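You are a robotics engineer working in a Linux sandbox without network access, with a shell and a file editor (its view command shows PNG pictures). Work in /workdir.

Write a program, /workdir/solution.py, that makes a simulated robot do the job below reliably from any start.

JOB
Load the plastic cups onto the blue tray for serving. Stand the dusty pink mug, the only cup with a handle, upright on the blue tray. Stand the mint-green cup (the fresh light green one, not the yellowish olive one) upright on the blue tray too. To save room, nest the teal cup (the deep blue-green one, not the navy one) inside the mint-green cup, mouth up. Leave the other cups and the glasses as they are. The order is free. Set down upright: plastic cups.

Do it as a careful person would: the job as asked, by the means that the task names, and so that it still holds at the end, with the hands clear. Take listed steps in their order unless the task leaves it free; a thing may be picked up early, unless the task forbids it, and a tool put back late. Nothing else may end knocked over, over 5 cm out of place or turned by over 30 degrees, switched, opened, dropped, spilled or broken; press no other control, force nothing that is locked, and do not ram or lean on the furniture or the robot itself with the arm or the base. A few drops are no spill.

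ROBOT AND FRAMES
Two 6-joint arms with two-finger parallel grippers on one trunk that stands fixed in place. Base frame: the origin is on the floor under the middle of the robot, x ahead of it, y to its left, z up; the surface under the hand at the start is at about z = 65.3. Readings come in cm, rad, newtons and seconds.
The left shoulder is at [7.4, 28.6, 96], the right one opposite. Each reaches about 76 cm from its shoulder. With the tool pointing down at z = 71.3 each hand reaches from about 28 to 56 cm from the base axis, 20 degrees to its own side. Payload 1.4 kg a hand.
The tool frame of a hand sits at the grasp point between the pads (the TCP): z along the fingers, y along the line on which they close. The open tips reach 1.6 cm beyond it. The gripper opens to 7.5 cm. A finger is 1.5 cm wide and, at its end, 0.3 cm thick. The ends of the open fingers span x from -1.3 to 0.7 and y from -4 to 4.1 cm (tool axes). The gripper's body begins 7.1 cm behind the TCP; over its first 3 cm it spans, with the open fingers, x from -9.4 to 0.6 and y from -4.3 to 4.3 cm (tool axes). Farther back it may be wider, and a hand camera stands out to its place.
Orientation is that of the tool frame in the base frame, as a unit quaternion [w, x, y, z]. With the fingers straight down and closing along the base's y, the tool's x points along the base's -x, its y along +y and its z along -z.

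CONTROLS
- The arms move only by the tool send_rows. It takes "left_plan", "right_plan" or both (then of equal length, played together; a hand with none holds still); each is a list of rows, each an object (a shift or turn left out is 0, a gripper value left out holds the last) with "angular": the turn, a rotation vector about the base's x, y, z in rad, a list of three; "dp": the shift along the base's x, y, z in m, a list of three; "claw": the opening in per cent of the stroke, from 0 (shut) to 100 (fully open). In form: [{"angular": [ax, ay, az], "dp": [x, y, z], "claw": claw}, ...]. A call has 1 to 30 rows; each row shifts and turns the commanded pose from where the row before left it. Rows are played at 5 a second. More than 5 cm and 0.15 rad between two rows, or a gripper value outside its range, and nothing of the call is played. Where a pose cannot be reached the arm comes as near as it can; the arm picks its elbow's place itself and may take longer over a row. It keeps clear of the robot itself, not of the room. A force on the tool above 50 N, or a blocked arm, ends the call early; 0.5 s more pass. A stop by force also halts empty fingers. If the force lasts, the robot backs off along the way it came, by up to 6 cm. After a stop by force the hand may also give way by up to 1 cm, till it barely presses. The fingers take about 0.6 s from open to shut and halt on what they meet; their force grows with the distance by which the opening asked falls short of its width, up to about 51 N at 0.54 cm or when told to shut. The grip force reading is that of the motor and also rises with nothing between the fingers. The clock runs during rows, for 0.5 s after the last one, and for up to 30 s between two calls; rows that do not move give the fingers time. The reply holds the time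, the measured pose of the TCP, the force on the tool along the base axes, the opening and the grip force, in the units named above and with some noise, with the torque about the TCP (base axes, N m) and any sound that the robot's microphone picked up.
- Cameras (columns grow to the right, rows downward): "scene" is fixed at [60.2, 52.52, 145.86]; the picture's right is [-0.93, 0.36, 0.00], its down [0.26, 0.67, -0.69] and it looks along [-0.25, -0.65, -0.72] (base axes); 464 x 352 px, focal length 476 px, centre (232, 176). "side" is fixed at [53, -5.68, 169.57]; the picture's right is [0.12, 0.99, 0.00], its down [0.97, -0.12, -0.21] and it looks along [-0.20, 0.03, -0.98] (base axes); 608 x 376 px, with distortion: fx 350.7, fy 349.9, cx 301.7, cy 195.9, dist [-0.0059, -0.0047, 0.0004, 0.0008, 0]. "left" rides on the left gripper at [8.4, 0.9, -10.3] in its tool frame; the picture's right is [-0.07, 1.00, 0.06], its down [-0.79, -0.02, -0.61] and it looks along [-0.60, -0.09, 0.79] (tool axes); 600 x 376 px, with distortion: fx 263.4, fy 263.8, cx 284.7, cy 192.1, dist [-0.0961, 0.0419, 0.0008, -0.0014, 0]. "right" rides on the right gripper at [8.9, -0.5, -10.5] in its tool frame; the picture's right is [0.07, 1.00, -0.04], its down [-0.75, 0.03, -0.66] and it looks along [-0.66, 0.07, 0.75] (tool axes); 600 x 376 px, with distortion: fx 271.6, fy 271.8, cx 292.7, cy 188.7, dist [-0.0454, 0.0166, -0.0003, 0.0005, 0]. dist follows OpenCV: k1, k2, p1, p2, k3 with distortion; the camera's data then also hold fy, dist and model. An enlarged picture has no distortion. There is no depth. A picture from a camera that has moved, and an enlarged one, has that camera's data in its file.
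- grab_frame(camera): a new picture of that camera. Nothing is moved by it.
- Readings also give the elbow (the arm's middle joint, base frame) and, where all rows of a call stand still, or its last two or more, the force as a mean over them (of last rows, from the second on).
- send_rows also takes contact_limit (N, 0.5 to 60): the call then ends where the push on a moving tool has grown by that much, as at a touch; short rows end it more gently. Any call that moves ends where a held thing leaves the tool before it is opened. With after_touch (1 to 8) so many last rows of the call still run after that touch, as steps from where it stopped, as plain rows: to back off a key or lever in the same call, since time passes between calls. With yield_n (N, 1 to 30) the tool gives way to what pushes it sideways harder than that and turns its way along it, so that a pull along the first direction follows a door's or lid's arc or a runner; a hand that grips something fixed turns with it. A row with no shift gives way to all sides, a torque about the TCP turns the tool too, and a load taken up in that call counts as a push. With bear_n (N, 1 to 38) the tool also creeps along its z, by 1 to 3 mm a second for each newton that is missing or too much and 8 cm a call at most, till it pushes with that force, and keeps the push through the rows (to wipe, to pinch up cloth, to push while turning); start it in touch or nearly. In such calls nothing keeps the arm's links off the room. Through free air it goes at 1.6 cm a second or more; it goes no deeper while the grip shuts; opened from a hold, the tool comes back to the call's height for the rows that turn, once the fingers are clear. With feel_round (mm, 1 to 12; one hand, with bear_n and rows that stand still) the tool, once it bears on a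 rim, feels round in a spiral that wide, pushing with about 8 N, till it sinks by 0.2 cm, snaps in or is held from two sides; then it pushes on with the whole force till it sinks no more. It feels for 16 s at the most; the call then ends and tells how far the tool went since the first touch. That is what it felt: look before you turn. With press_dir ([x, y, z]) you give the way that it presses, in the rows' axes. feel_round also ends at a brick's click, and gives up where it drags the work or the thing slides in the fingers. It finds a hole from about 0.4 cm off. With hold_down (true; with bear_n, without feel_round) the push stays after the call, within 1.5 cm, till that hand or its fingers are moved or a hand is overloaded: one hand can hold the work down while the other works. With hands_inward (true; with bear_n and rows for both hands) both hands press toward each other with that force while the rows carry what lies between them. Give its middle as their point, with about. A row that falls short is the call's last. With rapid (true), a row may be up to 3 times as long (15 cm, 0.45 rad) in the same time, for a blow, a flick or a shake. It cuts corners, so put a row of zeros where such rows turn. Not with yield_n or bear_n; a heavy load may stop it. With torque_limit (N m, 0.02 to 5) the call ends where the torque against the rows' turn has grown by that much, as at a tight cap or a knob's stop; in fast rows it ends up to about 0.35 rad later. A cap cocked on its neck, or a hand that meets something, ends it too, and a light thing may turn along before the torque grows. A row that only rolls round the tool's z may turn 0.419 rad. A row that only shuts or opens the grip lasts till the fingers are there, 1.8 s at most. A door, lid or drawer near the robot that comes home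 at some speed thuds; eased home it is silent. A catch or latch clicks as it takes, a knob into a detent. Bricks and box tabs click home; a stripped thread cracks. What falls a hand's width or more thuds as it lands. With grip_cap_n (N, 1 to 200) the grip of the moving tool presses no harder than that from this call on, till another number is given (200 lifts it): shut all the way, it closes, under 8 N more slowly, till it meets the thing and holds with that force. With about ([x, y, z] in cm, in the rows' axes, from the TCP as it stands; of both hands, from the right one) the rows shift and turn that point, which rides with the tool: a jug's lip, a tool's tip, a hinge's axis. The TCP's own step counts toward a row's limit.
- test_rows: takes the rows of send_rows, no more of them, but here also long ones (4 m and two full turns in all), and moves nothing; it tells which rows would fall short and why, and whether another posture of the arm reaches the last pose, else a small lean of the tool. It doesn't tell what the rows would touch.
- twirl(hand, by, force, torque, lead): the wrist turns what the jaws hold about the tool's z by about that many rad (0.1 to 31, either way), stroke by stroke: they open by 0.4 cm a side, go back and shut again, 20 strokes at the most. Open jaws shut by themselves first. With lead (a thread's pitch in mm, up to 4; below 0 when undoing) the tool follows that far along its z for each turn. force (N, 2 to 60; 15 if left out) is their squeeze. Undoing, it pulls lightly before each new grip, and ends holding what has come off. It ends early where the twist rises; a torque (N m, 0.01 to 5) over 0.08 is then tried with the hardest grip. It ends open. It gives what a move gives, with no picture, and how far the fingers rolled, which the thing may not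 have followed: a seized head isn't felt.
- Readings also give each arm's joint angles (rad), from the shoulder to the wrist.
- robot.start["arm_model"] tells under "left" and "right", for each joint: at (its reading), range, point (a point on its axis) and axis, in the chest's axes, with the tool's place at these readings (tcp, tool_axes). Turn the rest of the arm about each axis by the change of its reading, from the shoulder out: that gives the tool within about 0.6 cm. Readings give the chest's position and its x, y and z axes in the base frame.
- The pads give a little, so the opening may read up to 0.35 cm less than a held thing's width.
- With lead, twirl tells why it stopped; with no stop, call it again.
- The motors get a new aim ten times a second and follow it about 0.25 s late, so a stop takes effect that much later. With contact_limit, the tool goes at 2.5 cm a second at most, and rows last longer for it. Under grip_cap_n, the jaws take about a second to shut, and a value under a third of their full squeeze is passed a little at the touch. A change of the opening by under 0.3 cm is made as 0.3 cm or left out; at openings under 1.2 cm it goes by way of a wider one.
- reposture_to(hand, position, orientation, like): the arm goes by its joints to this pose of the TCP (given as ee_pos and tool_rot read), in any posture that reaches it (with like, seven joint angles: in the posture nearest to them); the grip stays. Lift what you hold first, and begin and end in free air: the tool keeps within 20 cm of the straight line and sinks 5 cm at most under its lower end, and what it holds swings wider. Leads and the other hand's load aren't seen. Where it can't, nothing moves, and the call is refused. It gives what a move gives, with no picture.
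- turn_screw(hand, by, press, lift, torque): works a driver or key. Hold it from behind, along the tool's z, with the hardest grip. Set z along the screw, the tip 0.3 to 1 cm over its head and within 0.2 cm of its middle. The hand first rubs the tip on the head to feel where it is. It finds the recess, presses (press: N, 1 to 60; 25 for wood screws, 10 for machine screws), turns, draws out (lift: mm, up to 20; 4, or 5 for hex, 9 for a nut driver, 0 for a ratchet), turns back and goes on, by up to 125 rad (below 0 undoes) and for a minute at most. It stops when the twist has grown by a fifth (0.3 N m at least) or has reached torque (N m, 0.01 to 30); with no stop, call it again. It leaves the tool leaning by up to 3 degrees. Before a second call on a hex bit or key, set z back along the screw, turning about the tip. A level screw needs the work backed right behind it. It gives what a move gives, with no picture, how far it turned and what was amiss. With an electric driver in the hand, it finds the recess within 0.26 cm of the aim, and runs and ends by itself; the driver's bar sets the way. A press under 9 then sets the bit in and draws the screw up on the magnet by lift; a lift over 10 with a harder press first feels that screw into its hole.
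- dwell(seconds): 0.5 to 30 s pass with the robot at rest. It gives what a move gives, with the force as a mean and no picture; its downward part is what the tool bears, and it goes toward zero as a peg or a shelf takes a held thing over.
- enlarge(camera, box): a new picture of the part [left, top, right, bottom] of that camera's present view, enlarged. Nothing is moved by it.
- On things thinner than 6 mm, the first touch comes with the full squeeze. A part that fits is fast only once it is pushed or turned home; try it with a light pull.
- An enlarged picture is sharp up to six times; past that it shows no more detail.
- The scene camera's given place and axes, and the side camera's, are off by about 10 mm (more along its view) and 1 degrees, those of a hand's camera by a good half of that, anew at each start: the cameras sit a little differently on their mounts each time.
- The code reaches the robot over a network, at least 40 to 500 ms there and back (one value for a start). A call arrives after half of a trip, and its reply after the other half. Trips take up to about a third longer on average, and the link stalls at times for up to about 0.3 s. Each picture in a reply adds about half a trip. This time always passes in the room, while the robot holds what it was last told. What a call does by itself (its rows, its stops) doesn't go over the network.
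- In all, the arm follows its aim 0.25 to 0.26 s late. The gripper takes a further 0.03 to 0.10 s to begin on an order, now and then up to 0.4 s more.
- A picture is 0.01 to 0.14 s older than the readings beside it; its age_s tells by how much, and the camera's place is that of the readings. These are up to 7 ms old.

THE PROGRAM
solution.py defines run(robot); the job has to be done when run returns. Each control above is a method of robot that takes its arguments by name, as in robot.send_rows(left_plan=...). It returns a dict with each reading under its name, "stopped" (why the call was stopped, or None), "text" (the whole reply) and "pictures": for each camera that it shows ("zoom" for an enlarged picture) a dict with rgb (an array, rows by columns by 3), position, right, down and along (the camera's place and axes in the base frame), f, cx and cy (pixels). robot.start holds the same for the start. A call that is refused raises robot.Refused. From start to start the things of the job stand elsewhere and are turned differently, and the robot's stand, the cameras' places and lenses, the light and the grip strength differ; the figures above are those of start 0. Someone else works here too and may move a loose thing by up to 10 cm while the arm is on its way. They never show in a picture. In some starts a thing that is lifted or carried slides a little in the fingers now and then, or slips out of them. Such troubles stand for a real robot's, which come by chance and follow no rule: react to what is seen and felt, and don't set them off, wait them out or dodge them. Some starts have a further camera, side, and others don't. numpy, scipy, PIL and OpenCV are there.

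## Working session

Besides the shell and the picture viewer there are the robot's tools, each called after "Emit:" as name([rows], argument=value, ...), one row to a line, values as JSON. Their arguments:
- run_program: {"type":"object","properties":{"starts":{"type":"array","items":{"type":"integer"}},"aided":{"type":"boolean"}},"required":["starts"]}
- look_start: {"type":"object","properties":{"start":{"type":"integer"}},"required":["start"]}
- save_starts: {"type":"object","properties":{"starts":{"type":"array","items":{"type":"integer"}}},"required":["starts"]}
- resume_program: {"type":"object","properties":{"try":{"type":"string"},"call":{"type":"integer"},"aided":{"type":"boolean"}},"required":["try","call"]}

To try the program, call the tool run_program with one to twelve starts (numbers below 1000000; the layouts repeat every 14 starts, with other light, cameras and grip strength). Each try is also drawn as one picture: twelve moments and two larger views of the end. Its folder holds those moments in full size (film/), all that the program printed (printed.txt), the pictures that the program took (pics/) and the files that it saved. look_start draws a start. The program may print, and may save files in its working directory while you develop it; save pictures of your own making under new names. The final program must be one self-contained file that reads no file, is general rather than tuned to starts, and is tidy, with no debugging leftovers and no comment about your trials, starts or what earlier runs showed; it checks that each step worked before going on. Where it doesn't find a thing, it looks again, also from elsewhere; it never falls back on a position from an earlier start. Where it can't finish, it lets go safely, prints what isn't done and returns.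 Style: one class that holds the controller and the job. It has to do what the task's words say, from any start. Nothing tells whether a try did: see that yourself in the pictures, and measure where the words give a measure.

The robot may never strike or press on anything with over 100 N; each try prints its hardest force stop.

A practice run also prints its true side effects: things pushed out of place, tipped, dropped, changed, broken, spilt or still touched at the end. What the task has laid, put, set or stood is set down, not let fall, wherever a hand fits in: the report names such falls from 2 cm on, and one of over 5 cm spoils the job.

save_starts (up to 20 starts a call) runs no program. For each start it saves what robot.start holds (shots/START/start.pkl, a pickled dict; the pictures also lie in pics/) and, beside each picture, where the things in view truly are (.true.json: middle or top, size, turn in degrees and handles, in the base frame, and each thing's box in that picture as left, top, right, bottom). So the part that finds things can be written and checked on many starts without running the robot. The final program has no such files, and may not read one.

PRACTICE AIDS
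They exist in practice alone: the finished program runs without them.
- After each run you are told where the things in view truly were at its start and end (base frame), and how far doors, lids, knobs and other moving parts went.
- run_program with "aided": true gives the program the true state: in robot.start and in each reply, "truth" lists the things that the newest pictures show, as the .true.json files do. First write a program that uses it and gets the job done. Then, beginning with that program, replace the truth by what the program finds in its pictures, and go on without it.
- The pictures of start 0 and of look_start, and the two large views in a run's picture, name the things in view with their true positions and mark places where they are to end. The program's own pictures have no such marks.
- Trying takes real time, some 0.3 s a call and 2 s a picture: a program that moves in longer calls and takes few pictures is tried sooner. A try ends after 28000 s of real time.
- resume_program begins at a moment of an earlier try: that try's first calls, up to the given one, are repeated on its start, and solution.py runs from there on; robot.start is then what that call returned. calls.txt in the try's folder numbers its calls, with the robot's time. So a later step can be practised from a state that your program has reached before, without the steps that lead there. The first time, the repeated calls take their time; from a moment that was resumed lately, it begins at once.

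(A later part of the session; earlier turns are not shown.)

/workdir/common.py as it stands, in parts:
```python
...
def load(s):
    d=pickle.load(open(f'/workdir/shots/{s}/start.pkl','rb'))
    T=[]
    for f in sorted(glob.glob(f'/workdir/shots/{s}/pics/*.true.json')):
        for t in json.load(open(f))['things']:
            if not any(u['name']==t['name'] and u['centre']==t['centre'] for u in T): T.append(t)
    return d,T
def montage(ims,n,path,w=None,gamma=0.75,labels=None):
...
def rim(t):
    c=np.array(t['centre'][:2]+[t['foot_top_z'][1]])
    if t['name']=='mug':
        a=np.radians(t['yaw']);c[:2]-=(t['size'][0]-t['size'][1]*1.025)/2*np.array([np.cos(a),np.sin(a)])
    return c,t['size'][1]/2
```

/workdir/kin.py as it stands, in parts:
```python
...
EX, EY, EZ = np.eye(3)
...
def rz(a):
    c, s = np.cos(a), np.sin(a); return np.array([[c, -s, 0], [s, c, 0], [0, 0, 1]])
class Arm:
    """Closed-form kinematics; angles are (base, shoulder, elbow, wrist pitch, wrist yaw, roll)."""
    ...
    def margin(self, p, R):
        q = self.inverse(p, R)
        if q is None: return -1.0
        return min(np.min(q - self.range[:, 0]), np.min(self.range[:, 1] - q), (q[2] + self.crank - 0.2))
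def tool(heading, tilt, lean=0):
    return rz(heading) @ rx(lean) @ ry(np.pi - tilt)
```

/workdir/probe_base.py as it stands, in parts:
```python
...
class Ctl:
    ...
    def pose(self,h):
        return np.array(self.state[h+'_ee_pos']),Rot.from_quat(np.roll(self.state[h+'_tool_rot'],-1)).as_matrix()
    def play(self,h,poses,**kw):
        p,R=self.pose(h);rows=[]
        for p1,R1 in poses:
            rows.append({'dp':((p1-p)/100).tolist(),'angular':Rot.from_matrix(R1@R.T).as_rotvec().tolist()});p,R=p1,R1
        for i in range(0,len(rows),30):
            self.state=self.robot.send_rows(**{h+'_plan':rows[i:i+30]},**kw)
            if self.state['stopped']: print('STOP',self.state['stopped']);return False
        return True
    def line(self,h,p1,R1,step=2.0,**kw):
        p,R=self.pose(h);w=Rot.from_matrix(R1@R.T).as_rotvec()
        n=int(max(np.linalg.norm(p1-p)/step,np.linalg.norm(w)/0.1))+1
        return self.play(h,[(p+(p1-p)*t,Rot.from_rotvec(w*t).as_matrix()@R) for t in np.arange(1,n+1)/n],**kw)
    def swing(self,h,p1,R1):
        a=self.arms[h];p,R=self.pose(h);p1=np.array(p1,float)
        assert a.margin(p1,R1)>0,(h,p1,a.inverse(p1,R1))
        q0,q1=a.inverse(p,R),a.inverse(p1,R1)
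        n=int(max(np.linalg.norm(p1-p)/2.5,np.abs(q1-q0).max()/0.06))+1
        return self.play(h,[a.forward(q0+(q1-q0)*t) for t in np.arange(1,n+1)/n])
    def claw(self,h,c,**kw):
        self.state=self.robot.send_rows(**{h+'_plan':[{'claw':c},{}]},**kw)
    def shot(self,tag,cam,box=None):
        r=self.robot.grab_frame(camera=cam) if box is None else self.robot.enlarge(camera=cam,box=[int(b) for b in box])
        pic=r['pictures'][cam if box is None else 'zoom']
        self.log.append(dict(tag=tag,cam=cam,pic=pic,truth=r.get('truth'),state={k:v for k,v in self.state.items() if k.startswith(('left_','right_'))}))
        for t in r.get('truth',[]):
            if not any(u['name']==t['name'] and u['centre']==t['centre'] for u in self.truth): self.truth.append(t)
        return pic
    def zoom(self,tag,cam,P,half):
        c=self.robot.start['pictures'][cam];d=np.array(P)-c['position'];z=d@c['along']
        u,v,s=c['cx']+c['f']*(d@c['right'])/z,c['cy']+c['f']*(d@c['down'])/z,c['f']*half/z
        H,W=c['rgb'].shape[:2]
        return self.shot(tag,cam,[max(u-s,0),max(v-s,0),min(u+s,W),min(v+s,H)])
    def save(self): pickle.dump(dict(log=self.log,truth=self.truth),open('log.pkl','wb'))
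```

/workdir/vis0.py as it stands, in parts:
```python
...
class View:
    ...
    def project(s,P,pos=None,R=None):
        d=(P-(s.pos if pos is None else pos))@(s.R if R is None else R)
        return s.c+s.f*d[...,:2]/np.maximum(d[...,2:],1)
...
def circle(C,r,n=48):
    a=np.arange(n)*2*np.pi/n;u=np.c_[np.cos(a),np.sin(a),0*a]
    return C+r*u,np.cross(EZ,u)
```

Emit:
run_program(starts=[3], aided=true)

```text
start 3: the program ran to its end; ended at 60 s after 42 calls; force stops 0; side effects: none; picture: runs/004_start3/film.png
truly, at the start (base frame, cm): mug middle [59.8, -3.2, 70.8], turned 99.0 degrees; tray middle [59.8, 17.8, 66.9], turned 93.0 degrees; mint plastic cup middle [29.1, 1.0, 70.5], turned -94.0 degrees; plastic cup middle [44.4, 1.8, 70.5], turned 166.0 degrees; floral glass middle [37.9, 24.5, 71.8], turned 34.0 degrees; plain highball glass middle [32.3, 31.4, 72.2], turned -16.0 degrees; slim glass middle [38.4, 16.8, 72.4], turned -16.0 degrees; faceted glass middle [37.6, 9.1, 71.5], turned 65.0 degrees; plastic cup middle [43.3, -6.6, 70.5], turned -66.0 degrees; short glass middle [31.7, 39.8, 70.0], turned 97.0 degrees; navy plastic cup middle [50.2, -16.7, 70.5], turned -73.0 degrees; short glass middle [35.8, 47.1, 70.0], turned 98.0 degrees; pale grey plastic cup middle [52.0, -1.4, 70.5], turned 94.0 degrees; olive plastic cup middle [57.7, -13.9, 70.5], turned -66.0 degrees
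truly, at the end (base frame, cm): mug middle [59.8, -3.2, 70.8], turned 99.0 degrees; tray middle [59.8, 17.8, 66.9], turned 93.0 degrees; mint plastic cup middle [29.1, 1.0, 70.5], turned -94.0 degrees; plastic cup middle [44.4, 1.8, 70.5], turned 166.0 degrees; pale grey plastic cup middle [52.0, -1.4, 70.5], turned 94.0 degrees; slim glass middle [38.4, 16.8, 72.4], turned -16.0 degrees; faceted glass middle [37.6, 9.1, 71.5], turned 65.0 degrees
```

```bash
cd /workdir; cat > g.py <<'E'
from vis0 import *
L=pickle.load(open('runs/004_start3/log.pkl','rb'))['log'];ims=[]
for e in L[6:]:
    if e['tag'] in('cal50','calz50','cal0','cal100','calz0'): continue
    v=View(e['pic']);h='left' if e['cam']=='side' else e['cam']
    p=np.array(e['state'][h+'_ee_pos']);R=Rot.from_quat(np.roll(e['state'][h+'_tool_rot'],-1)).as_matrix()
    im=v.rgb.copy()
    if e['cam']=='side':
      for a in range(-12,13,2):
        for z in range(-24,3,2):
            u=v.project(p+R@(np.array([0,a,z]) if e['tag']=='x' else np.array([a,0,z])))
            cv2.circle(im,tuple(np.round(u).astype(int)),1,(255,0,0) if a%10==0 and z%10==0 else (255,255,0),-1)
    else:
      for y in(-3.75,3.75):
        for x,z in ((0,0),(0,1.6),(.7,1.6)): cv2.circle(im,tuple(np.round(v.project(p+R@[x,y,z])).astype(int)),2,(255,0,0),-1)
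    ims.append(im)
montage(ims,3,'v/a.png',gamma=.55)
E
python3 g.py
```

```text
(no output)
```

View /workdir/v/a.png

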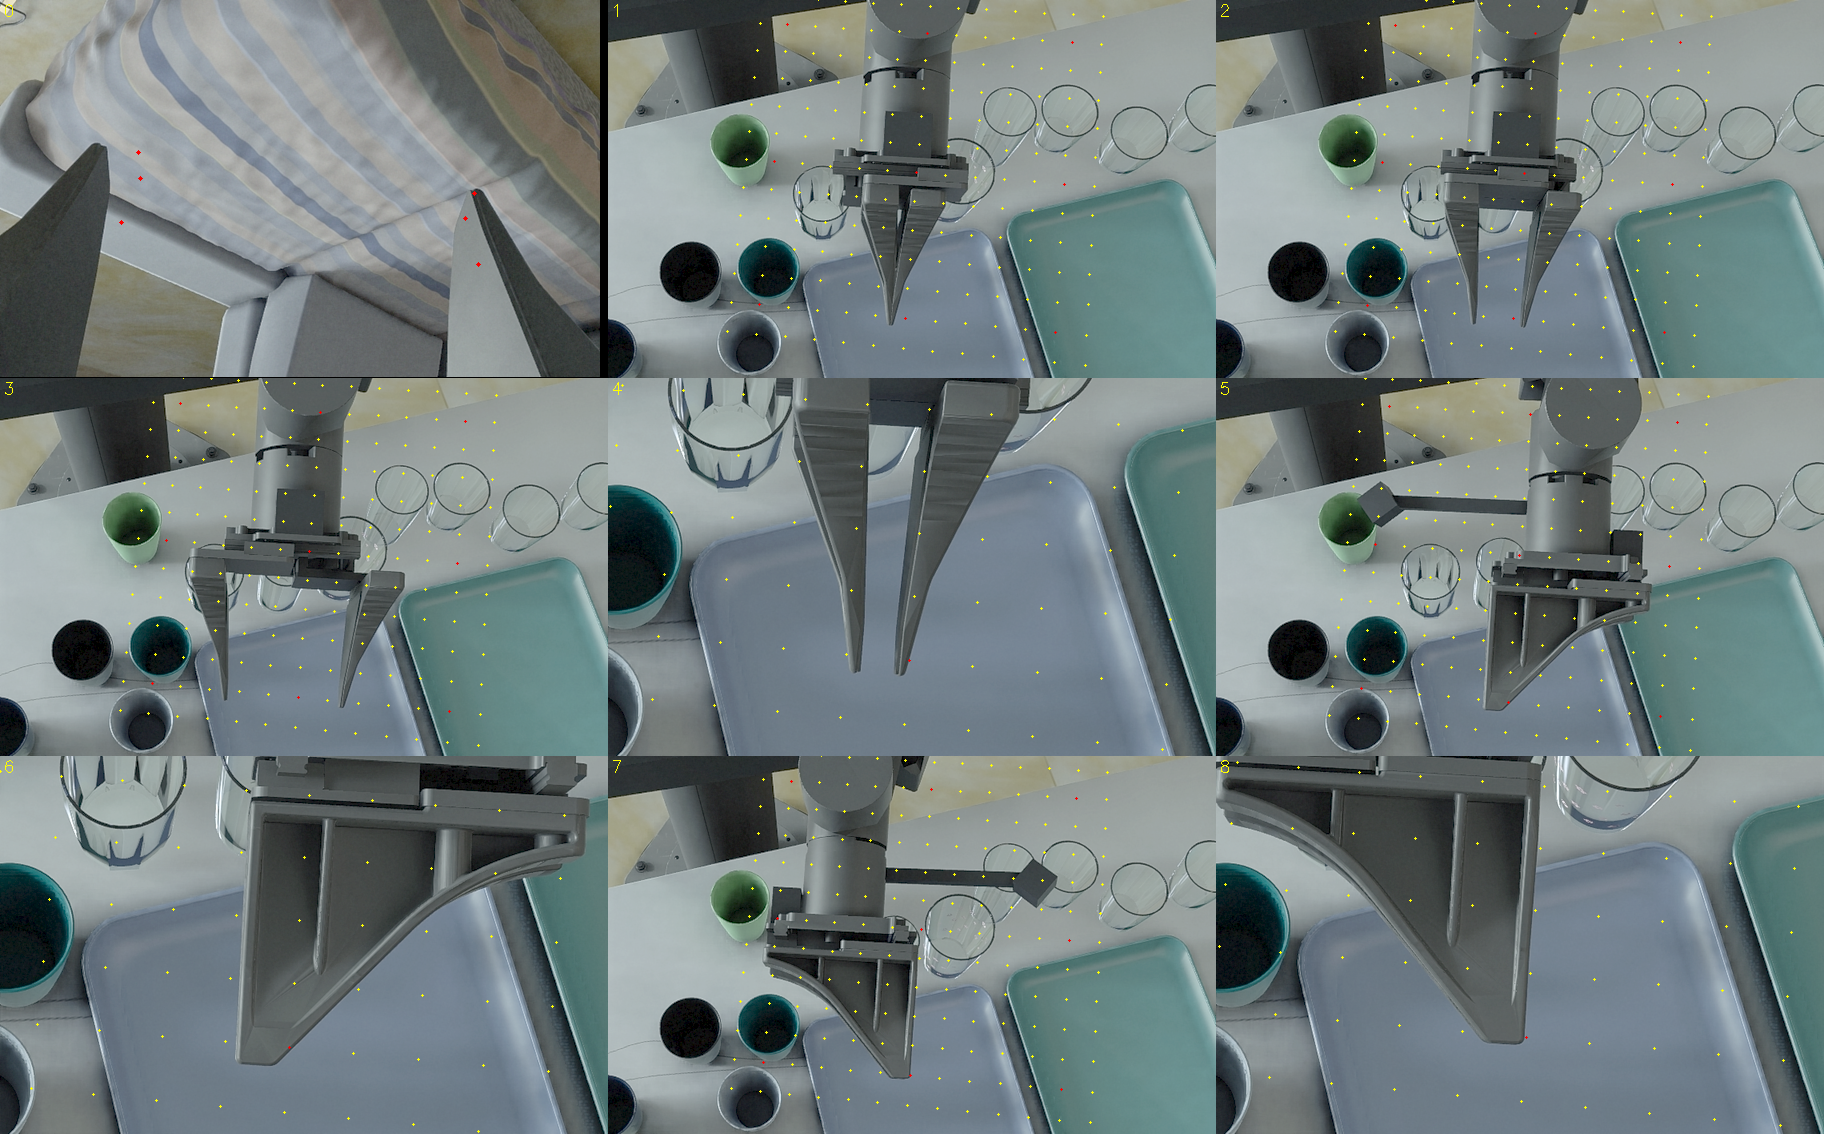

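```bash
cd /workdir; cat >> common.py <<'E'
def alltruth(s):
    import os
    s%=14;T=[]
    src=[load(k)[1] for k in range(s,200,14) if os.path.exists(f'/workdir/shots/{k}')]
    src+=[pickle.load(open(f,'rb'))['truth'] for f in glob.glob(f'/workdir/runs/00[34]_start{s}/log.pkl')]
    for l in src:
        for t in l:
            if not any(u['name']==t['name'] and u['centre']==t['centre'] for u in T): T.append(t)
    return T
E
cat > feas.py <<'E'
from vis0 import *
D=np.radians
def hand(w):
    P=[]
    for back,x0,th in ((0,-.4,.3),(1.2,-1.3,.45),(2.4,-2.3,.6),(3.6,-3.3,1.),(5,-4.7,1.5),(6.3,-7,1.9),(7,-8.7,2.1),(9,-9.4,2.8)):
        for x in np.linspace(x0,.6,int((.6-x0)/1.5)+2):
            for s in(-1,1): P.append([x,s*(w/2+th),1.6-back,0])
    P+=[[9,-.5,-11,1.7]]+[[x,0,-11,.7] for x in(0,2,4,6)]+[[-4.4,0,z,3.2] for z in(-10,-13,-17,-21,-24)]
    return np.array(P)
H=hand(2.6)
for s in range(14):
    d,_=load(s);T=alltruth(s);ob=[t for t in T if t['name']!='tray']
    for i in (0,2,3):
        t=T[i];C,r=rim(t);O=np.array([np.r_[rim(o)[0],rim(o)[1]] for o in ob if o is not t])
        if i==0:
            a=D(t['yaw']);O=np.vstack([O]+[np.r_[C+np.array([np.cos(a)*(r+k),np.sin(a)*(r+k),-1.]),.7] for k in(.5,1.5,2.5)])
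        out=[]
        for h in('right','left'):
            arm=Arm(d['arm_model'][h],np.array(d['chest position']));best=[]
            for hd in range(-180,180,6):
                for sg in(-1,1):
                    for th in range(-50,81,5):
                        R=tool(D(hd),D(th),-sg*D(5));n=sg*rz(D(hd))@EY
                        p=C+n*(r-.25)-EZ*2.2-R@[0.1,0,1.6]
                        if arm.margin(p,R)<.04: continue
                        W=p+H[:,:3]@R.T
                        dh=np.linalg.norm(W[:,None,:2]-O[:,:2],axis=2)-O[:,3];dz=W[:,None,2]-O[:,2]
                        cl=(np.hypot(np.maximum(dh,0),np.maximum(dz,0))+np.minimum(np.maximum(dh,dz),0)-H[:,3:]).min()
                        best.append((min(cl,1.5)-abs(th-20)/40,round(float(cl),1),hd,sg,th))
            out.append((h[0],max(best)[1:] if best else None))
        print(s,t['name'][:4],C.round(0),out)
E
python3 feas.py
```

```text
0 mug [ 55. -20.  75.] [('r', (3.8, -6, -1, 20)), ('l', (0.9, -72, -1, 50))]
0 mint [29. -9. 74.] [('r', (8.0, -42, -1, 20)), ('l', (8.0, -42, -1, 20))]
0 plas [ 41. -10.  74.] [('r', (3.6, 144, -1, 20)), ('l', (2.9, -30, 1, 20))]
1 mug [ 60. -14.  77.] [('r', (3.7, -12, -1, 20)), ('l', (0.9, -30, 1, 50))]
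1 mint [42. -7. 77.] [('r', (4.4, 144, -1, 20)), ('l', (2.6, -18, 1, 20))]
1 plas [28. -6. 77.] [('r', (9.0, -36, -1, 20)), ('l', (9.0, -36, -1, 20))]
2 mug [75. -7. 83.] [('r', (0.9, 48, 1, 60)), ('l', None)]
2 mint [46. -1. 83.] [('r', (3.4, 60, -1, 20)), ('l', (4.1, -72, 1, 20))]
2 plas [30. -7. 83.] [('r', (10.8, 108, 1, 20)), ('l', (10.9, -66, -1, 20))]
3 mug [60. -5. 76.] [('r', (1.9, -54, -1, 20)), ('l', (1.8, -54, -1, 35))]
3 mint [29.  1. 75.] [('r', (9.5, -42, -1, 20)), ('l', (9.5, -42, -1, 20))]
3 plas [44.  2. 75.] [('r', (3.4, 102, 1, 20)), ('l', (3.2, -18, 1, 20))]
4 mug [56. -3. 74.] [('r', (3.9, 30, 1, 20)), ('l', (3.9, 30, 1, 20))]
4 mint [40.  0. 73.] [('r', (3.5, 138, -1, 20)), ('l', (2.6, -30, 1, 20))]
4 plas [24.  2. 73.] [('r', (10.1, 108, 1, 20)), ('l', (10.1, -54, -1, 20))]
5 mug [62. -8. 75.] [('r', (3.7, -30, -1, 20)), ('l', (0.8, -66, -1, 45))]
5 mint [32.  3. 75.] [('r', (9.5, -54, -1, 20)), ('l', (9.5, -54, -1, 20))]
5 plas [48.  1. 75.] [('r', (3.5, 96, 1, 20)), ('l', (2.5, -24, 1, 20))]
6 mug [62. -1. 86.] [('r', (3.6, 66, 1, 35)), ('l', (4.0, -72, -1, 35))]
6 mint [41. -0. 85.] [('r', (4.8, 120, -1, 20)), ('l', (3.5, -72, 1, 20))]
6 plas [20.  0. 85.] [('r', (13.4, 114, 1, 20)), ('l', (13.4, -48, -1, 20))]
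7 mug [23. -2. 76.] [('r', (5.6, 18, -1, 20)), ('l', (5.6, 18, -1, 20))]
7 mint [38. -5. 76.] [('r', (3.7, 138, -1, 20)), ('l', (2.8, -36, 1, 20))]
7 plas [ 52. -14.  76.] [('r', (4.2, -12, -1, 20)), ('l', (2.4, -42, 1, 35))]
8 mug [ 55. -19.  74.] [('r', (3.2, 72, -1, 20)), ('l', (0.8, -66, -1, 45))]
8 mint [ 40. -11.  73.] [('r', (3.5, 90, 1, 20)), ('l', (2.8, -30, 1, 20))]
8 plas [28. -9. 73.] [('r', (7.9, -36, -1, 20)), ('l', (7.9, -36, -1, 20))]
9 mug [64.  1. 79.] [('r', (2.5, 6, -1, 35)), ('l', (2.8, -18, 1, 35))]
9 mint [45.  3. 78.] [('r', (3.4, 6, 1, 20)), ('l', (3.4, 6, 1, 20))]
9 plas [26.  0. 78.] [('r', (10.1, -42, -1, 20)), ('l', (10.1, -42, -1, 20))]
10 mug [68. -7. 79.] [('r', (1.4, 0, -1, 40)), ('l', (3.6, -24, 1, 60))]
10 mint [41. -7. 78.] [('r', (4.9, 102, 1, 20)), ('l', (4.9, -66, -1, 20))]
10 plas [49. -4. 78.] [('r', (3.4, -6, 1, 20)), ('l', (3.4, -6, 1, 20))]
11 mug [28. -4. 77.] [('r', (5.5, 12, 1, 20)), ('l', (5.5, 12, 1, 20))]
11 mint [46. -6. 77.] [('r', (3.1, -6, 1, 20)), ('l', (3.1, -6, 1, 20))]
11 plas [ 59. -13.  77.] [('r', (3.4, -42, -1, 20)), ('l', (2.2, -54, 1, 55))]
12 mug [ 56. -14.  86.] [('r', (3.8, -60, -1, 20)), ('l', (1.2, -66, -1, 45))]
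12 mint [40. -5. 85.] [('r', (3.3, 144, -1, 20)), ('l', (2.1, -18, 1, 20))]
12 plas [23. -3. 85.] [('r', (9.8, 108, 1, 20)), ('l', (9.8, -48, -1, 20))]
13 mug [ 62. -12.  77.] [('r', (3.0, -18, -1, 20)), ('l', (0.9, -36, 1, 50))]
13 mint [30. -5. 76.] [('r', (9.2, -24, -1, 20)), ('l', (9.2, -24, -1, 20))]
13 plas [47. -5. 76.] [('r', (4.4, 48, 1, 20)), ('l', (4.7, -138, -1, 20))]
```

```bash
cd /workdir; cat > aided.py <<'E'
from types import SimpleNamespace as NS
D=np.radians
def hand_points(w):
    P=[]
    for back,x0,th in ((0,-.4,.3),(1.2,-1.3,.45),(2.4,-2.3,.6),(3.6,-3.3,1.),(5,-4.7,1.5),(6.3,-7,1.9),(7,-8.7,2.1),(9,-9.4,2.8)):
        for x in np.linspace(x0,.6,int((.6-x0)/1.5)+2):
            for s in(-1,1): P.append([x,s*(w/2+th),1.6-back,0])
    P+=[[9,0,-11,2.0]]+[[x,0,-11,.7] for x in(0,2,4,6)]+[[-4.4,0,z,3.2] for z in(-10,-13,-17,-21,-24)]
    return np.array(P)
HP=hand_points(3)
def clear(p,R,O):
    W=p+HP[:,:3]@R.T
    dh=np.linalg.norm(W[:,None,:2]-O[:,:2],axis=2)-O[:,3];dz=W[:,None,2]-O[:,2]
    return (np.hypot(np.maximum(dh,0),np.maximum(dz,0))+np.minimum(np.maximum(dh,dz),0)-HP[:,3:]).min()
def pinch(r,side,tilt,depth=2.3):
    R=tool(0,tilt,-side*D(5))
    t=np.linspace(0,6,40)[:,None];pts=np.vstack([[.6,0,1.6]+t*[0,0,-1],[-.4,0,1.6]+t*[-.8,0,-1]])@R.T
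    z=-depth-pts[:,2].min();s=pts[pts[:,2]+z<0,0]
    return np.array([-(s.min()+s.max())/2,side*(r-.2+.085*z),z]),R
def rim(t):
    c=np.array(t['centre'][:2]+[t['foot_top_z'][1]])
    if t['name']=='mug':
        a=np.radians(t['yaw']);c[:2]-=(t['size'][0]-t['size'][1]*1.025)/2*np.array([np.cos(a),np.sin(a)])
    return c,t['size'][1]/2
def run(robot):
    c=Ctl(robot);fixed=[k for k in('scene','side') if k in robot.start['pictures']];FULL=[0,0,600,376]
    park=lambda h:c.swing(h,[19,45*(1 if h=='left' else -1),104],tool(D(50*(1 if h=='left' else -1)),D(20)))
    for h in ('left','right'):
        p,R=c.pose(h);c.line(h,np.array([p[0],p[1],max(p[2],99)]),R);park(h)
    for cam in fixed:
        H,W=robot.start['pictures'][cam]['rgb'].shape[:2];c.shot('full',cam,[0,0,W,H]);c.zoom('area',cam,[48,-5,73],32)
    for h,views in (('right',[((33,-22,101),55,6),((30,-10,102),10,6)]),('left',[((28,14,102),-30,6)])):
        for P,hd,t in views:
            c.swing(h,P,tool(D(hd),D(t)));c.claw(h,100);c.shot('view',h,FULL)
        c.shot('openz',h,[150,100,450,288]);c.claw(h,0);c.shot('shutz',h,[150,100,450,288]);c.shot('shut',h,FULL);park(h)
    T0=list(c.truth);first=[np.array(t['centre']) for t in T0]
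    def now(tag,h):
        c.shot(tag,h,FULL);tr=c.log[-1]['truth'];T0[:4]=tr[:4];p,R=c.pose(h)
        print(tag,round(c.state['time']),p,'w',c.state[h+'_gripper_width'],'F',c.state[h+'_wrist_force'],[(t['centre'],t['tilt']) for t in tr[:4]])
    def go(h,p,R,step=1.5,**kw):
        ok=c.line(h,p,R,step,**kw)
        if ok and np.linalg.norm(c.pose(h)[0]-p)>.15: c.line(h,p,R,step,**kw)
    for i,name in ((2,'mint'),(3,'teal'),(0,'mug')):
        now('before','right');t=T0[i];C,r=rim(t);ht=t['size'][2];table=T0[1]['foot_top_z'][0]
        O=np.array([np.r_[rim(o)[0],rim(o)[1]] for o in T0 if o is not t and o['name']!='tray']);OH=O
        a=D(T0[0]['yaw']);Cm,rm=rim(T0[0]);OH=np.vstack([O]+[np.r_[Cm+np.array([np.cos(a)*(rm+k),np.sin(a)*(rm+k),-1.]),.7] for k in(.5,1.5,2.5)])
        tc=np.array(T0[1]['centre']);spot=tc+({'mint':[-8,-3,0],'mug':[4,-4,0]}.get(name,0));spot[2]=table+.5+ht
        if name=='teal': spot=rim(T0[2])[0]+[0,0,2.2]
        top=table+ht*2.6;cands=[]
        for h,arm in c.arms.items():
            for sg in(-1,1):
                for th in range(0,71,5):
                    off,R0=pinch(r,sg,D(th));sc=[[],[]]
                    for hd in range(-120,121,6):
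                        Z=rz(D(hd));R=Z@R0
                        for k,(X,Ob) in enumerate(((C,OH),(spot,O))):
                            p=X+Z@off;m=arm.margin(p,R)
                            if m<.04: continue
                            up=p+[0,0,top-X[2]]
                            if arm.margin(up,R)<.02: d=(arm.origin-up)*[1,1,0];up=up+d/np.linalg.norm(d)*3.5;m=m/2
                            if arm.margin(up,R)<.02: continue
                            sc[k].append((min(clear(p,R,Ob),3)+4*min(m,.4),hd,up))
                    if sc[0] and sc[1]:
                        a,b=max(sc[0],key=lambda s:s[0]),max(sc[1],key=lambda s:s[0]);cands.append((a[0]+b[0]-abs(th-15)/20,h,sg,th,a,b))
        _,h,sg,th,a,b=max(cands,key=lambda s:s[0]);print('==',name,h,sg,th,a,b)
        off,R0=pinch(r,sg,D(th));Z=rz(D(a[1]));R=Z@R0
        c.claw(h,40,grip_cap_n=20);c.swing(h,a[2],R);now(name+' up',h)
        go(h,C+Z@off+(a[2]-C-Z@off)*.5,R);now(name+' hover',h)
        C=rim(T0[i])[0];go(h,C+Z@off+[0,0,3.8],R);now(name+' near',h)
        C=rim(T0[i])[0];go(h,C+Z@off,R,.8);now(name+' in',h)
        c.claw(h,0,grip_cap_n=20);now(name+' shut',h)
        c.line(h,C+Z@off+[0,0,3],R,.7);now(name+' lift',h)
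        c.line(h,a[2],R,1.5);now(name+' high',h)
        Z2=rz(D(b[1]));R2=Z2@R0;n=int(max(np.linalg.norm(b[2]-a[2])/1.5,abs(b[1]-a[1])/4))+1
        c.play(h,[(a[2]+(b[2]-a[2])*s,rz(D(a[1]+(b[1]-a[1])*s))@R0) for s in np.arange(1,n+1)/n]);now(name+' over',h)
        if name=='teal':
            spot=rim(T0[2])[0]+[0,0,2.2];p=spot+Z2@off+[0,0,ht-.7]
            go(h,p+Z2@[-2,-sg*7,1],R2);now('standoff',h)
            go(h,p,R2);now('aligned',h)
            e=(np.array(T0[2]['centre'])-T0[3]['centre'])*[1,1,0];spot=spot+e;go(h,p+e,R2);now('aligned',h)
            for cam in fixed: c.zoom('aligned',cam,spot,13)
            for dz in(5,2,1,.5,0,-.5):
                ok=c.line(h,spot+Z2@off+[0,0,dz],R2,.5,contact_limit=6);now('down%g'%dz,h)
        else:
            go(h,spot+Z2@off+[0,0,2],R2);now(name+' low',h)
            for cam in fixed: c.zoom(name+' low',cam,spot,13)
            c.line(h,spot+Z2@off-[0,0,1],R2,.3,contact_limit=6);now(name+' down',h)
        c.claw(h,30);now(name+' open',h)
        c.line(h,b[2],R2);now(name+' left',h);park(h)
    for cam in fixed: c.zoom('end',cam,[48,-5,73],32);c.zoom('nest',cam,T0[2]['centre'],11)
    c.save()
E
cat kin.py probe_base.py aided.py > solution.py
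```

```text
(no output)
```

Emit:
run_program(starts=[1], aided=true)

```text
start 1: the program ran to its end; ended at 229 s after 145 calls; force stops 0; side effects: none; picture: runs/005_start1/film.png
truly, at the start (base frame, cm): mug middle [59.3, -12.4, 72.5], turned 101.0 degrees; tray middle [61.6, 8.2, 68.6], turned 84.0 degrees; mint plastic cup middle [42.2, -6.7, 72.4], turned -118.0 degrees; plastic cup middle [27.8, -6.4, 72.4], turned 82.0 degrees; plastic cup middle [41.3, -15.2, 72.4], turned -72.0 degrees; navy plastic cup middle [49.0, -19.8, 72.4], turned -112.0 degrees; slim glass middle [35.9, 9.5, 74.6], turned -33.0 degrees; pale grey plastic cup middle [50.8, -10.7, 72.4], turned 88.0 degrees; faceted glass middle [35.9, 1.8, 73.7], turned 45.0 degrees; floral glass middle [38.9, 17.2, 74.0], turned 28.0 degrees; olive plastic cup middle [54.9, -26.4, 72.4], turned -71.0 degrees; plain highball glass middle [33.8, 24.9, 74.5], turned -22.0 degrees; short glass middle [37.6, 31.6, 72.1], turned 103.0 degrees; dark grey plastic cup middle [67.3, -18.1, 72.4], turned 99.0 degrees
truly, at the end (base frame, cm): mug middle [65.8, 4.9, 72.9], turned 102.0 degrees; tray middle [61.6, 8.2, 68.6], turned 84.0 degrees; mint plastic cup middle [51.2, 4.5, 72.8], turned -72.0 degrees; plastic cup middle [51.2, 4.5, 75.7], turned 59.0 degrees; short glass middle [37.6, 52.2, 72.1], turned 94.0 degrees; plain highball glass middle [33.8, 24.9, 74.5], turned -22.0 degrees; short glass middle [41.0, 41.0, 72.1], turned 134.0 degrees; short glass middle [37.6, 31.6, 72.1], turned 103.0 degrees; short glass middle [37.5, 61.0, 72.1], turned 103.0 degrees
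 [([59.3, -12.4, 72.5], 0), ([61.6, 8.2, 68.6], 0), ([51.2, 4.5, 72.8], 0), ([51.2, 4.5, 75.7], 0)]
before 175 [ 19.16 -44.85 104.2 ] w 0.0 F [0.3, -0.7, -0.5] [([59.3, -12.4, 72.5], 0), ([61.6, 8.2, 68.6], 0), ([51.2, 4.5, 72.8], 0), ([51.2, 4.5, 75.7], 0)]
== mug left 1 60 (np.float64(3.53357746498995), -36, array([ 62.21939337, -11.38060354,  91.93459371])) (4.6, -48, array([68.69378612,  6.09366516, 91.93459371]))
mug up 184 [ 62.03 -11.04  92.43] w 2.95 F [-14.0, 9.2, -1.2] [([59.3, -12.4, 72.5], 0), ([61.6, 8.2, 68.6], 0), ([51.2, 4.5, 72.8], 0), ([51.2, 4.5, 75.7], 0)]
mug hover 187 [ 62.07 -11.41  83.69] w 2.95 F [3.4, -3.0, 0.7] [([59.3, -12.4, 72.5], 0), ([61.6, 8.2, 68.6], 0), ([51.2, 4.5, 72.8], 0), ([51.2, 4.5, 75.7], 0)]
mug near 190 [ 62.21 -11.46  80.24] w 2.95 F [-6.2, 4.5, 3.7] [([59.3, -12.4, 72.5], 0), ([61.6, 8.2, 68.6], 0), ([51.2, 4.5, 72.8], 0), ([51.2, 4.5, 75.7], 0)]
mug in 194 [ 62.28 -11.38  76.26] w 2.95 F [-1.0, 1.1, 1.5] [([59.3, -12.4, 72.5], 0), ([61.6, 8.2, 68.6], 0), ([51.2, 4.5, 72.8], 0), ([51.2, 4.5, 75.7], 0)]
mug shut 197 [ 62.41 -11.44  76.44] w 0.93 F [-6.1, 3.3, 1.8] [([59.5, -12.2, 72.6], 1), ([61.6, 8.2, 68.6], 0), ([51.2, 4.5, 72.8], 0), ([51.2, 4.5, 75.7], 0)]
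mug lift 200 [ 61.78 -10.98  77.38] w 0.93 F [8.2, -5.4, -4.1] [([58.9, -11.6, 73.4], 2), ([61.6, 8.2, 68.6], 0), ([51.2, 4.5, 72.8], 0), ([51.2, 4.5, 75.7], 0)]
mug high 203 [ 62.33 -11.17  91.78] w 0.92 F [14.7, -10.3, 0.6] [([59.4, -12.0, 87.8], 2), ([61.6, 8.2, 68.6], 0), ([51.2, 4.5, 72.8], 0), ([51.2, 4.5, 75.7], 0)]
mug over 207 [68.78  5.67 93.94] w 0.92 F [-7.5, 2.2, -0.6] [([65.9, 5.3, 90.2], 4), ([61.6, 8.2, 68.6], 0), ([51.2, 4.5, 72.8], 0), ([51.2, 4.5, 75.7], 0)]
mug low 212 [68.68  5.94 78.81] w 0.92 F [6.8, -1.6, -1.1] [([66.0, 5.8, 75.1], 3), ([61.6, 8.2, 68.6], 0), ([51.2, 4.5, 72.8], 0), ([51.2, 4.5, 75.7], 0)]
STOP stopped in row 2 (left hand): the force on the tool changed by as much as was asked; the commanded pose now lies on the row's line, as far along as the tool got
mug down 215 [68.77  6.03 78.82] w 0.92 F [-1.6, 1.0, 0.3] [([65.9, 5.8, 75.1], 3), ([61.6, 8.2, 68.6], 0), ([51.2, 4.5, 72.8], 0), ([51.2, 4.5, 75.7], 0)]
mug open 217 [68.88  6.02 78.95] w 2.22 F [3.6, -1.7, 1.3] [([65.8, 4.9, 72.9], 0), ([61.6, 8.2, 68.6], 0), ([51.2, 4.5, 72.8], 0), ([51.2, 4.5, 75.7], 0)]
mug left 220 [68.49  6.15 89.9 ] w 2.22 F [10.1, -2.6, -3.1] [([65.8, 4.9, 72.9], 0), ([61.6, 8.2, 68.6], 0), ([51.2, 4.5, 72.8], 0), ([51.2, 4.5, 75.7], 0)]
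```

```bash
cd /workdir; head -36 runs/005_start1/printed.txt | sed 's/\[(\[59.3, -12.4, 72.5\], 0), (\[61.6, 8.2, 68.6\], 0), //' | cut -c1-170; python3 -c "
from common import *
l=[e for e in pickle.load(open('runs/005_start1/log.pkl','rb'))['log'] if e['tag'] in('mint up','mint hover','mint near','mint in','mint lift','mint low','teal near','standoff','aligned','teal open','teal left','mug hover','mug near','mug lift','nest')]
del l[9]
montage([e['pic']['rgb'] for e in l],4,'v/a.png',w=480,labels=[e['cam']+' '+e['tag'] for e in l])"
```

```text
before 56 [ 19.14 -44.87 104.2 ] w 0.0 F [2.1, 0.5, 1.2] ([42.2, -6.7, 72.4], 0), ([27.8, -6.4, 72.4], 0)]
== mint left 1 15 (4.6, -30, array([43.40630977, -3.70313562, 91.7943008 ])) (4.6, 18, array([52.18007453,  8.10175654, 91.7943008 ]))
mint up 64 [43.42 -3.7  92.04] w 3.0 F [5.5, -4.7, 2.0] ([42.2, -6.7, 72.4], 0), ([27.8, -6.4, 72.4], 0)]
mint hover 68 [43.29 -3.51 83.54] w 3.0 F [-6.7, 6.5, -0.4] ([42.2, -6.7, 72.4], 0), ([27.8, -6.4, 72.4], 0)]
mint near 71 [43.39 -3.59 80.08] w 3.0 F [0.3, -0.4, 1.5] ([42.2, -6.7, 72.4], 0), ([27.8, -6.4, 72.4], 0)]
mint in 75 [43.44 -3.78 76.68] w 3.0 F [-0.4, 0.3, 1.6] ([42.2, -6.7, 72.4], 0), ([27.8, -6.4, 72.4], 0)]
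mint shut 79 [43.39 -3.69 76.22] w 0.49 F [2.6, -2.0, 1.5] ([42.2, -6.7, 72.4], 0), ([27.8, -6.4, 72.4], 0)]
mint lift 81 [42.94 -3.24 78.18] w 0.49 F [0.5, -1.0, -1.6] ([41.6, -6.2, 74.3], 2), ([27.8, -6.4, 72.4], 0)]
mint high 84 [43.76 -3.73 92.48] w 0.49 F [-8.9, 7.7, -3.8] ([42.4, -6.9, 88.7], 1), ([27.8, -6.4, 72.4], 0)]
mint over 89 [51.98  7.68 92.47] w 0.47 F [4.1, -2.9, 1.3] ([52.6, 4.2, 88.9], 6), ([27.8, -6.4, 72.4], 0)]
mint low 93 [52.09  8.36 78.69] w 0.46 F [-8.0, 2.7, 1.1] ([52.4, 5.0, 74.8], 10), ([27.8, -6.4, 72.4], 0)]
STOP stopped in row 2 (left hand): the force on the tool changed by as much as was asked; the commanded pose now lies on the row's line, as far along as the tool got
mint down 96 [51.96  8.33 78.56] w 0.44 F [-1.6, 1.2, -0.1] ([52.4, 5.0, 74.6], 10), ([27.8, -6.4, 72.4], 0)]
mint open 98 [51.97  8.36 78.56] w 2.24 F [0.5, -1.1, -0.1] ([51.5, 4.7, 72.8], 0), ([27.8, -6.4, 72.4], 0)]
mint left 101 [52.37  8.23 91.54] w 2.24 F [-6.6, 2.8, -2.2] ([51.5, 4.7, 72.8], 0), ([27.8, -6.4, 72.4], 0)]
before 107 [ 19.16 -44.86 104.2 ] w 0.0 F [0.2, -0.1, -0.4] ([51.5, 4.7, 72.8], 0), ([27.8, -6.4, 72.4], 0)]
== teal left -1 15 (4.6, -114, array([25.06256221, -4.68453688, 91.7943008 ])) (np.float64(1.6568803369457954), -120, array([48.9568729,  6.6922058, 91.7943008]))
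teal up 118 [24.88 -4.53 91.74] w 3.04 F [-2.1, 5.9, -1.7] ([51.5, 4.7, 72.8], 0), ([27.8, -6.4, 72.4], 0)]
teal hover 121 [25.05 -4.68 84.01] w 3.04 F [-1.1, -0.7, 0.6] ([51.5, 4.7, 72.8], 0), ([27.8, -6.4, 72.4], 0)]
teal near 124 [25.17 -4.7  80.49] w 3.04 F [-0.8, -0.4, 2.7] ([51.5, 4.7, 72.8], 0), ([27.8, -6.4, 72.4], 0)]
teal in 126 [25.03 -4.72 76.5 ] w 3.04 F [-0.7, -0.3, 2.2] ([51.5, 4.7, 72.8], 0), ([27.8, -6.4, 72.4], 0)]
teal shut 130 [24.89 -4.68 76.33] w 0.47 F [-0.6, 0.6, 2.5] ([51.5, 4.7, 72.8], 0), ([27.5, -7.0, 72.5], 4)]
teal lift 132 [24.78 -4.2  78.56] w 0.45 F [-0.3, 0.2, -2.4] ([51.5, 4.7, 72.8], 0), ([27.6, -6.1, 74.5], 8)]
teal high 136 [25.18 -4.72 91.76] w 0.46 F [1.6, 0.7, -2.8] ([51.5, 4.7, 72.8], 0), ([27.9, -6.8, 87.8], 7)]
teal over 141 [48.81  6.29 92.8 ] w 0.46 F [-8.3, 3.8, -2.1] ([51.5, 4.7, 72.8], 0), ([51.7, 4.0, 89.4], 9)]
standoff 144 [52.23  5.69 90.9 ] w 0.45 F [-3.3, 0.0, -0.8] ([51.5, 4.7, 72.8], 0), ([55.5, 3.8, 87.0], 9)]
aligned 147 [48.89  6.71 87.69] w 0.45 F [1.0, 0.8, -1.9] ([51.5, 4.7, 72.8], 0), ([51.8, 4.6, 84.1], 8)]
aligned 150 [48.56  6.82 87.87] w 0.45 F [5.2, -2.4, 0.0] ([51.5, 4.7, 72.8], 0), ([51.5, 4.8, 84.3], 8)]
down5 154 [48.89  6.59 85.47] w 0.45 F [0.1, 0.3, 0.8] ([51.5, 4.7, 72.8], 0), ([51.9, 4.5, 82.0], 9)]
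STOP stopped in row 2 (left hand): the force on the tool changed by as much as was asked; the commanded pose now lies on the row's line, as far along as the tool got
down2 156 [48.97  6.69 85.38] w 0.45 F [-2.2, 0.8, -0.9] ([51.5, 4.7, 72.8], 0), ([52.0, 4.5, 82.0], 10)]
STOP stopped in row 4 (left hand): the force on the tool changed by as much as was asked; the commanded pose now lies on the row's line, as far along as the tool got
down1 158 [49.06  6.59 85.37] w 0.45 F [0.5, 0.4, 0.4] ([51.6, 4.6, 72.8], 1), ([52.1, 4.4, 82.0], 10)]
STOP stopped in row 2 (left hand): the force on the tool changed by as much as was asked; the commanded pose now lies on the row's line, as far along as the tool got
down0.5 160 [48.82  6.69 85.48] w 0.45 F [-10.1, 5.2, -1.2] ([51.5, 4.7, 72.8], 0), ([51.8, 4.6, 82.0], 9)]
STOP stopped in row 2 (left hand): the force on the tool changed by as much as was asked; the commanded pose now lies on the row's line, as far along as the tool got
```

View /workdir/v/a.png

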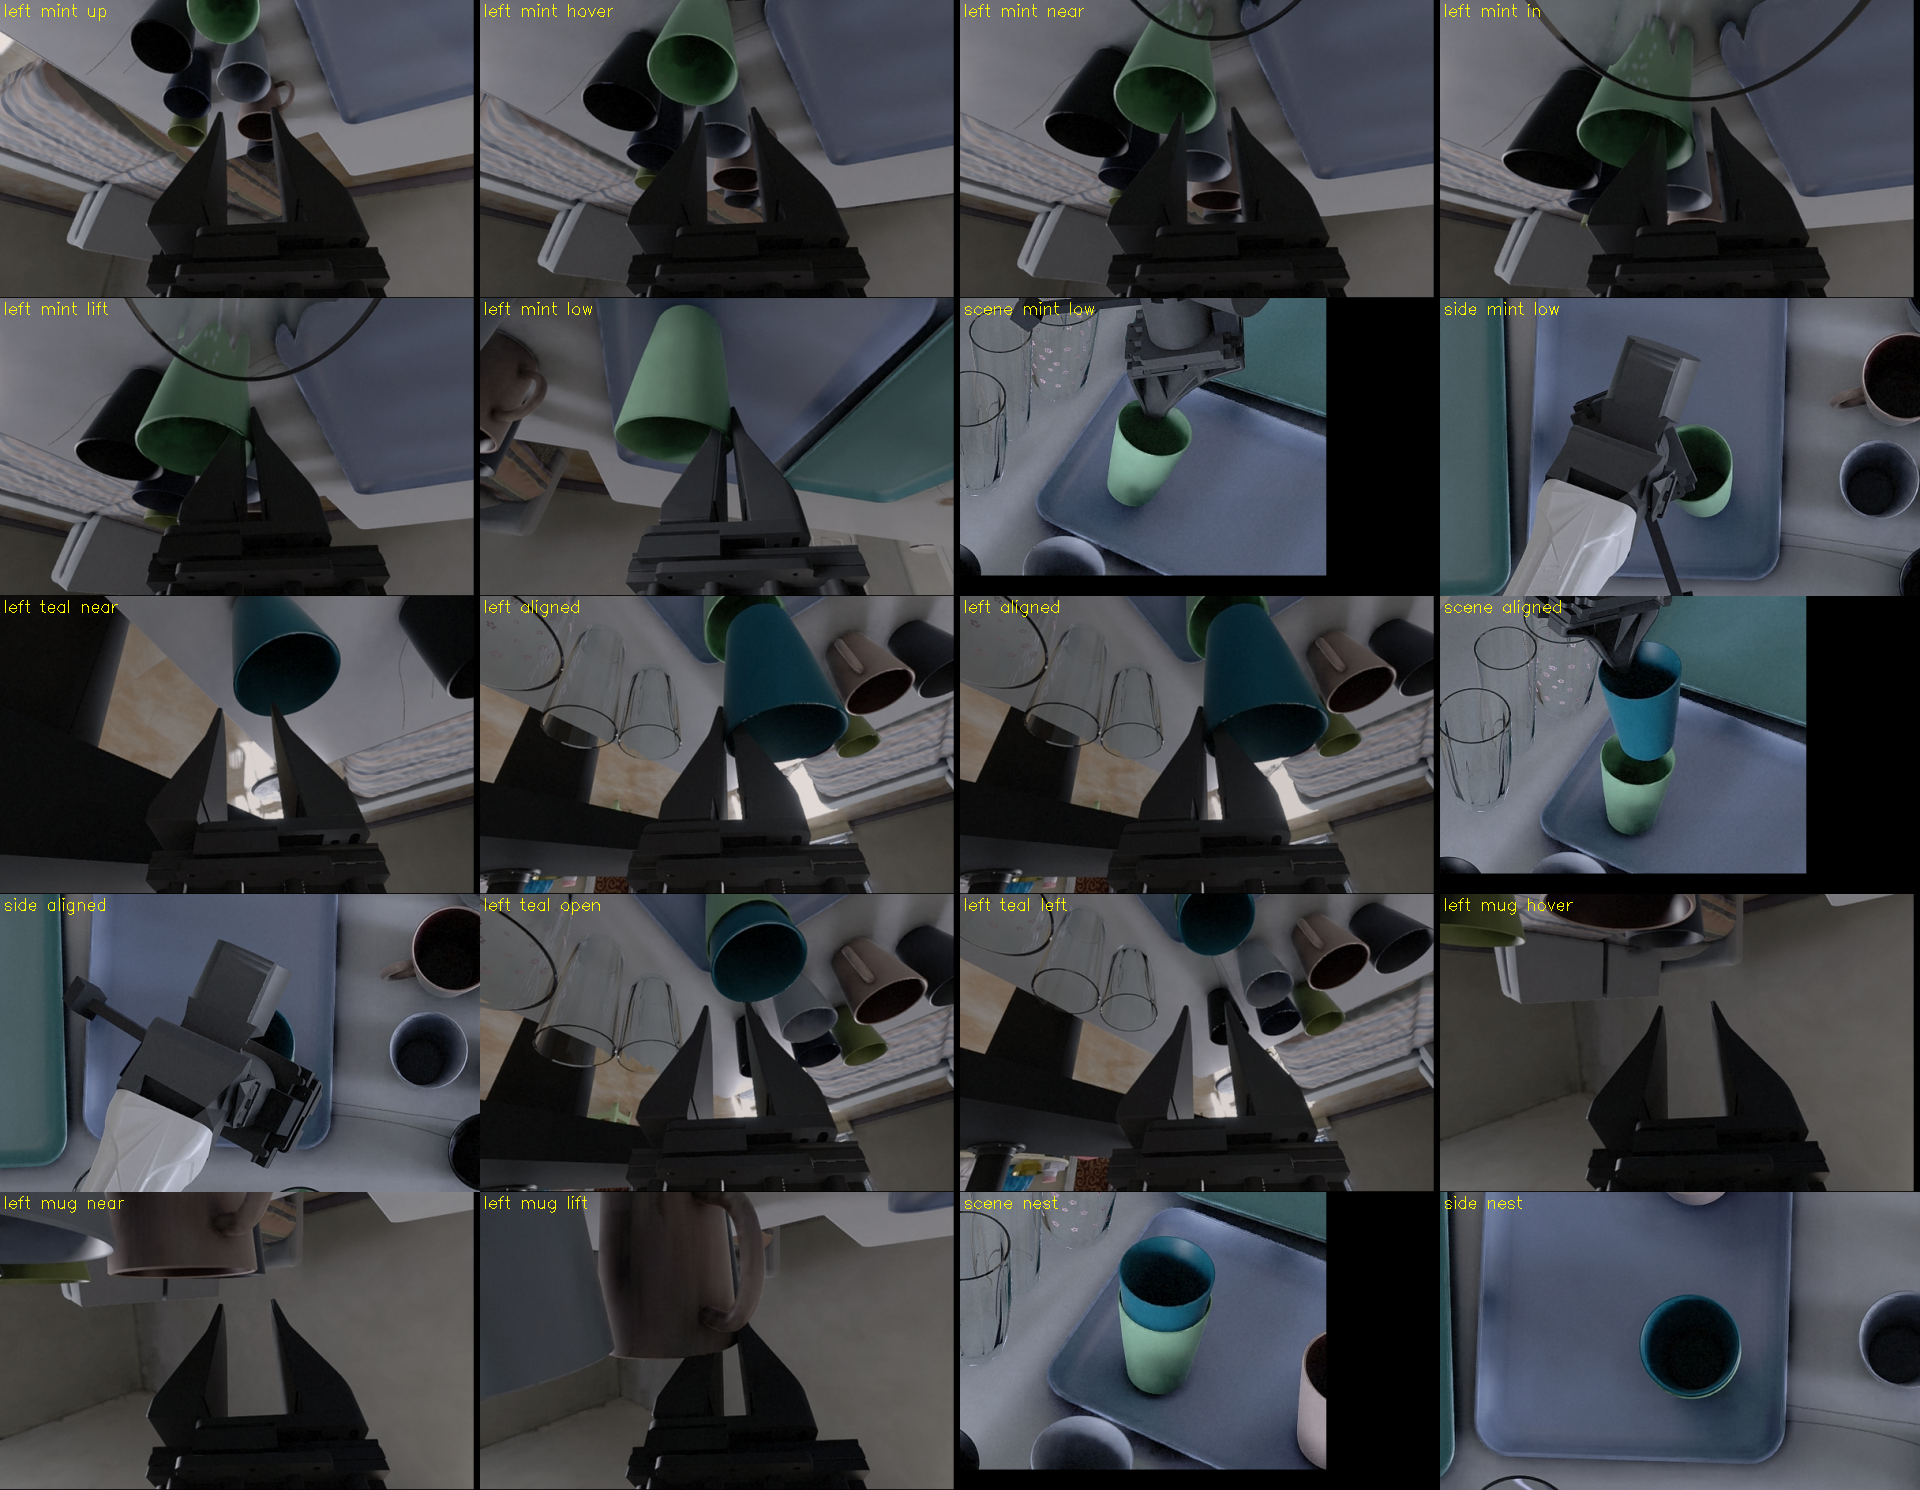

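```bash
cd /workdir; python3 - <<'E'
s=open('aided.py').read()
s=s.replace("abs(th-15)/20","abs(th-12)/10").replace("[0,0,2.2]","[0,0,.305*ht]").replace("[0,0,ht-.7]","[0,0,.7*ht+1.5]")
s=s.replace("for dz in(5,2,1,.5,0,-.5):","for dz in(6,4,2,1,0):").replace(",R2,.5,contact_limit=6)",",R2,.5)").replace("-[0,0,1],R2,.3,contact_limit=6)","-[0,0,.4],R2,.3)")
s=s.replace("c.claw(h,0,grip_cap_n=20)","c.claw(h,0,grip_cap_n=30)").replace("4*min(m,.4)","4*min(m,.5)-(m<.15)")
open('aided.py','w').write(s)
E
cat kin.py probe_base.py aided.py > solution.py
```

```text
(no output)
```

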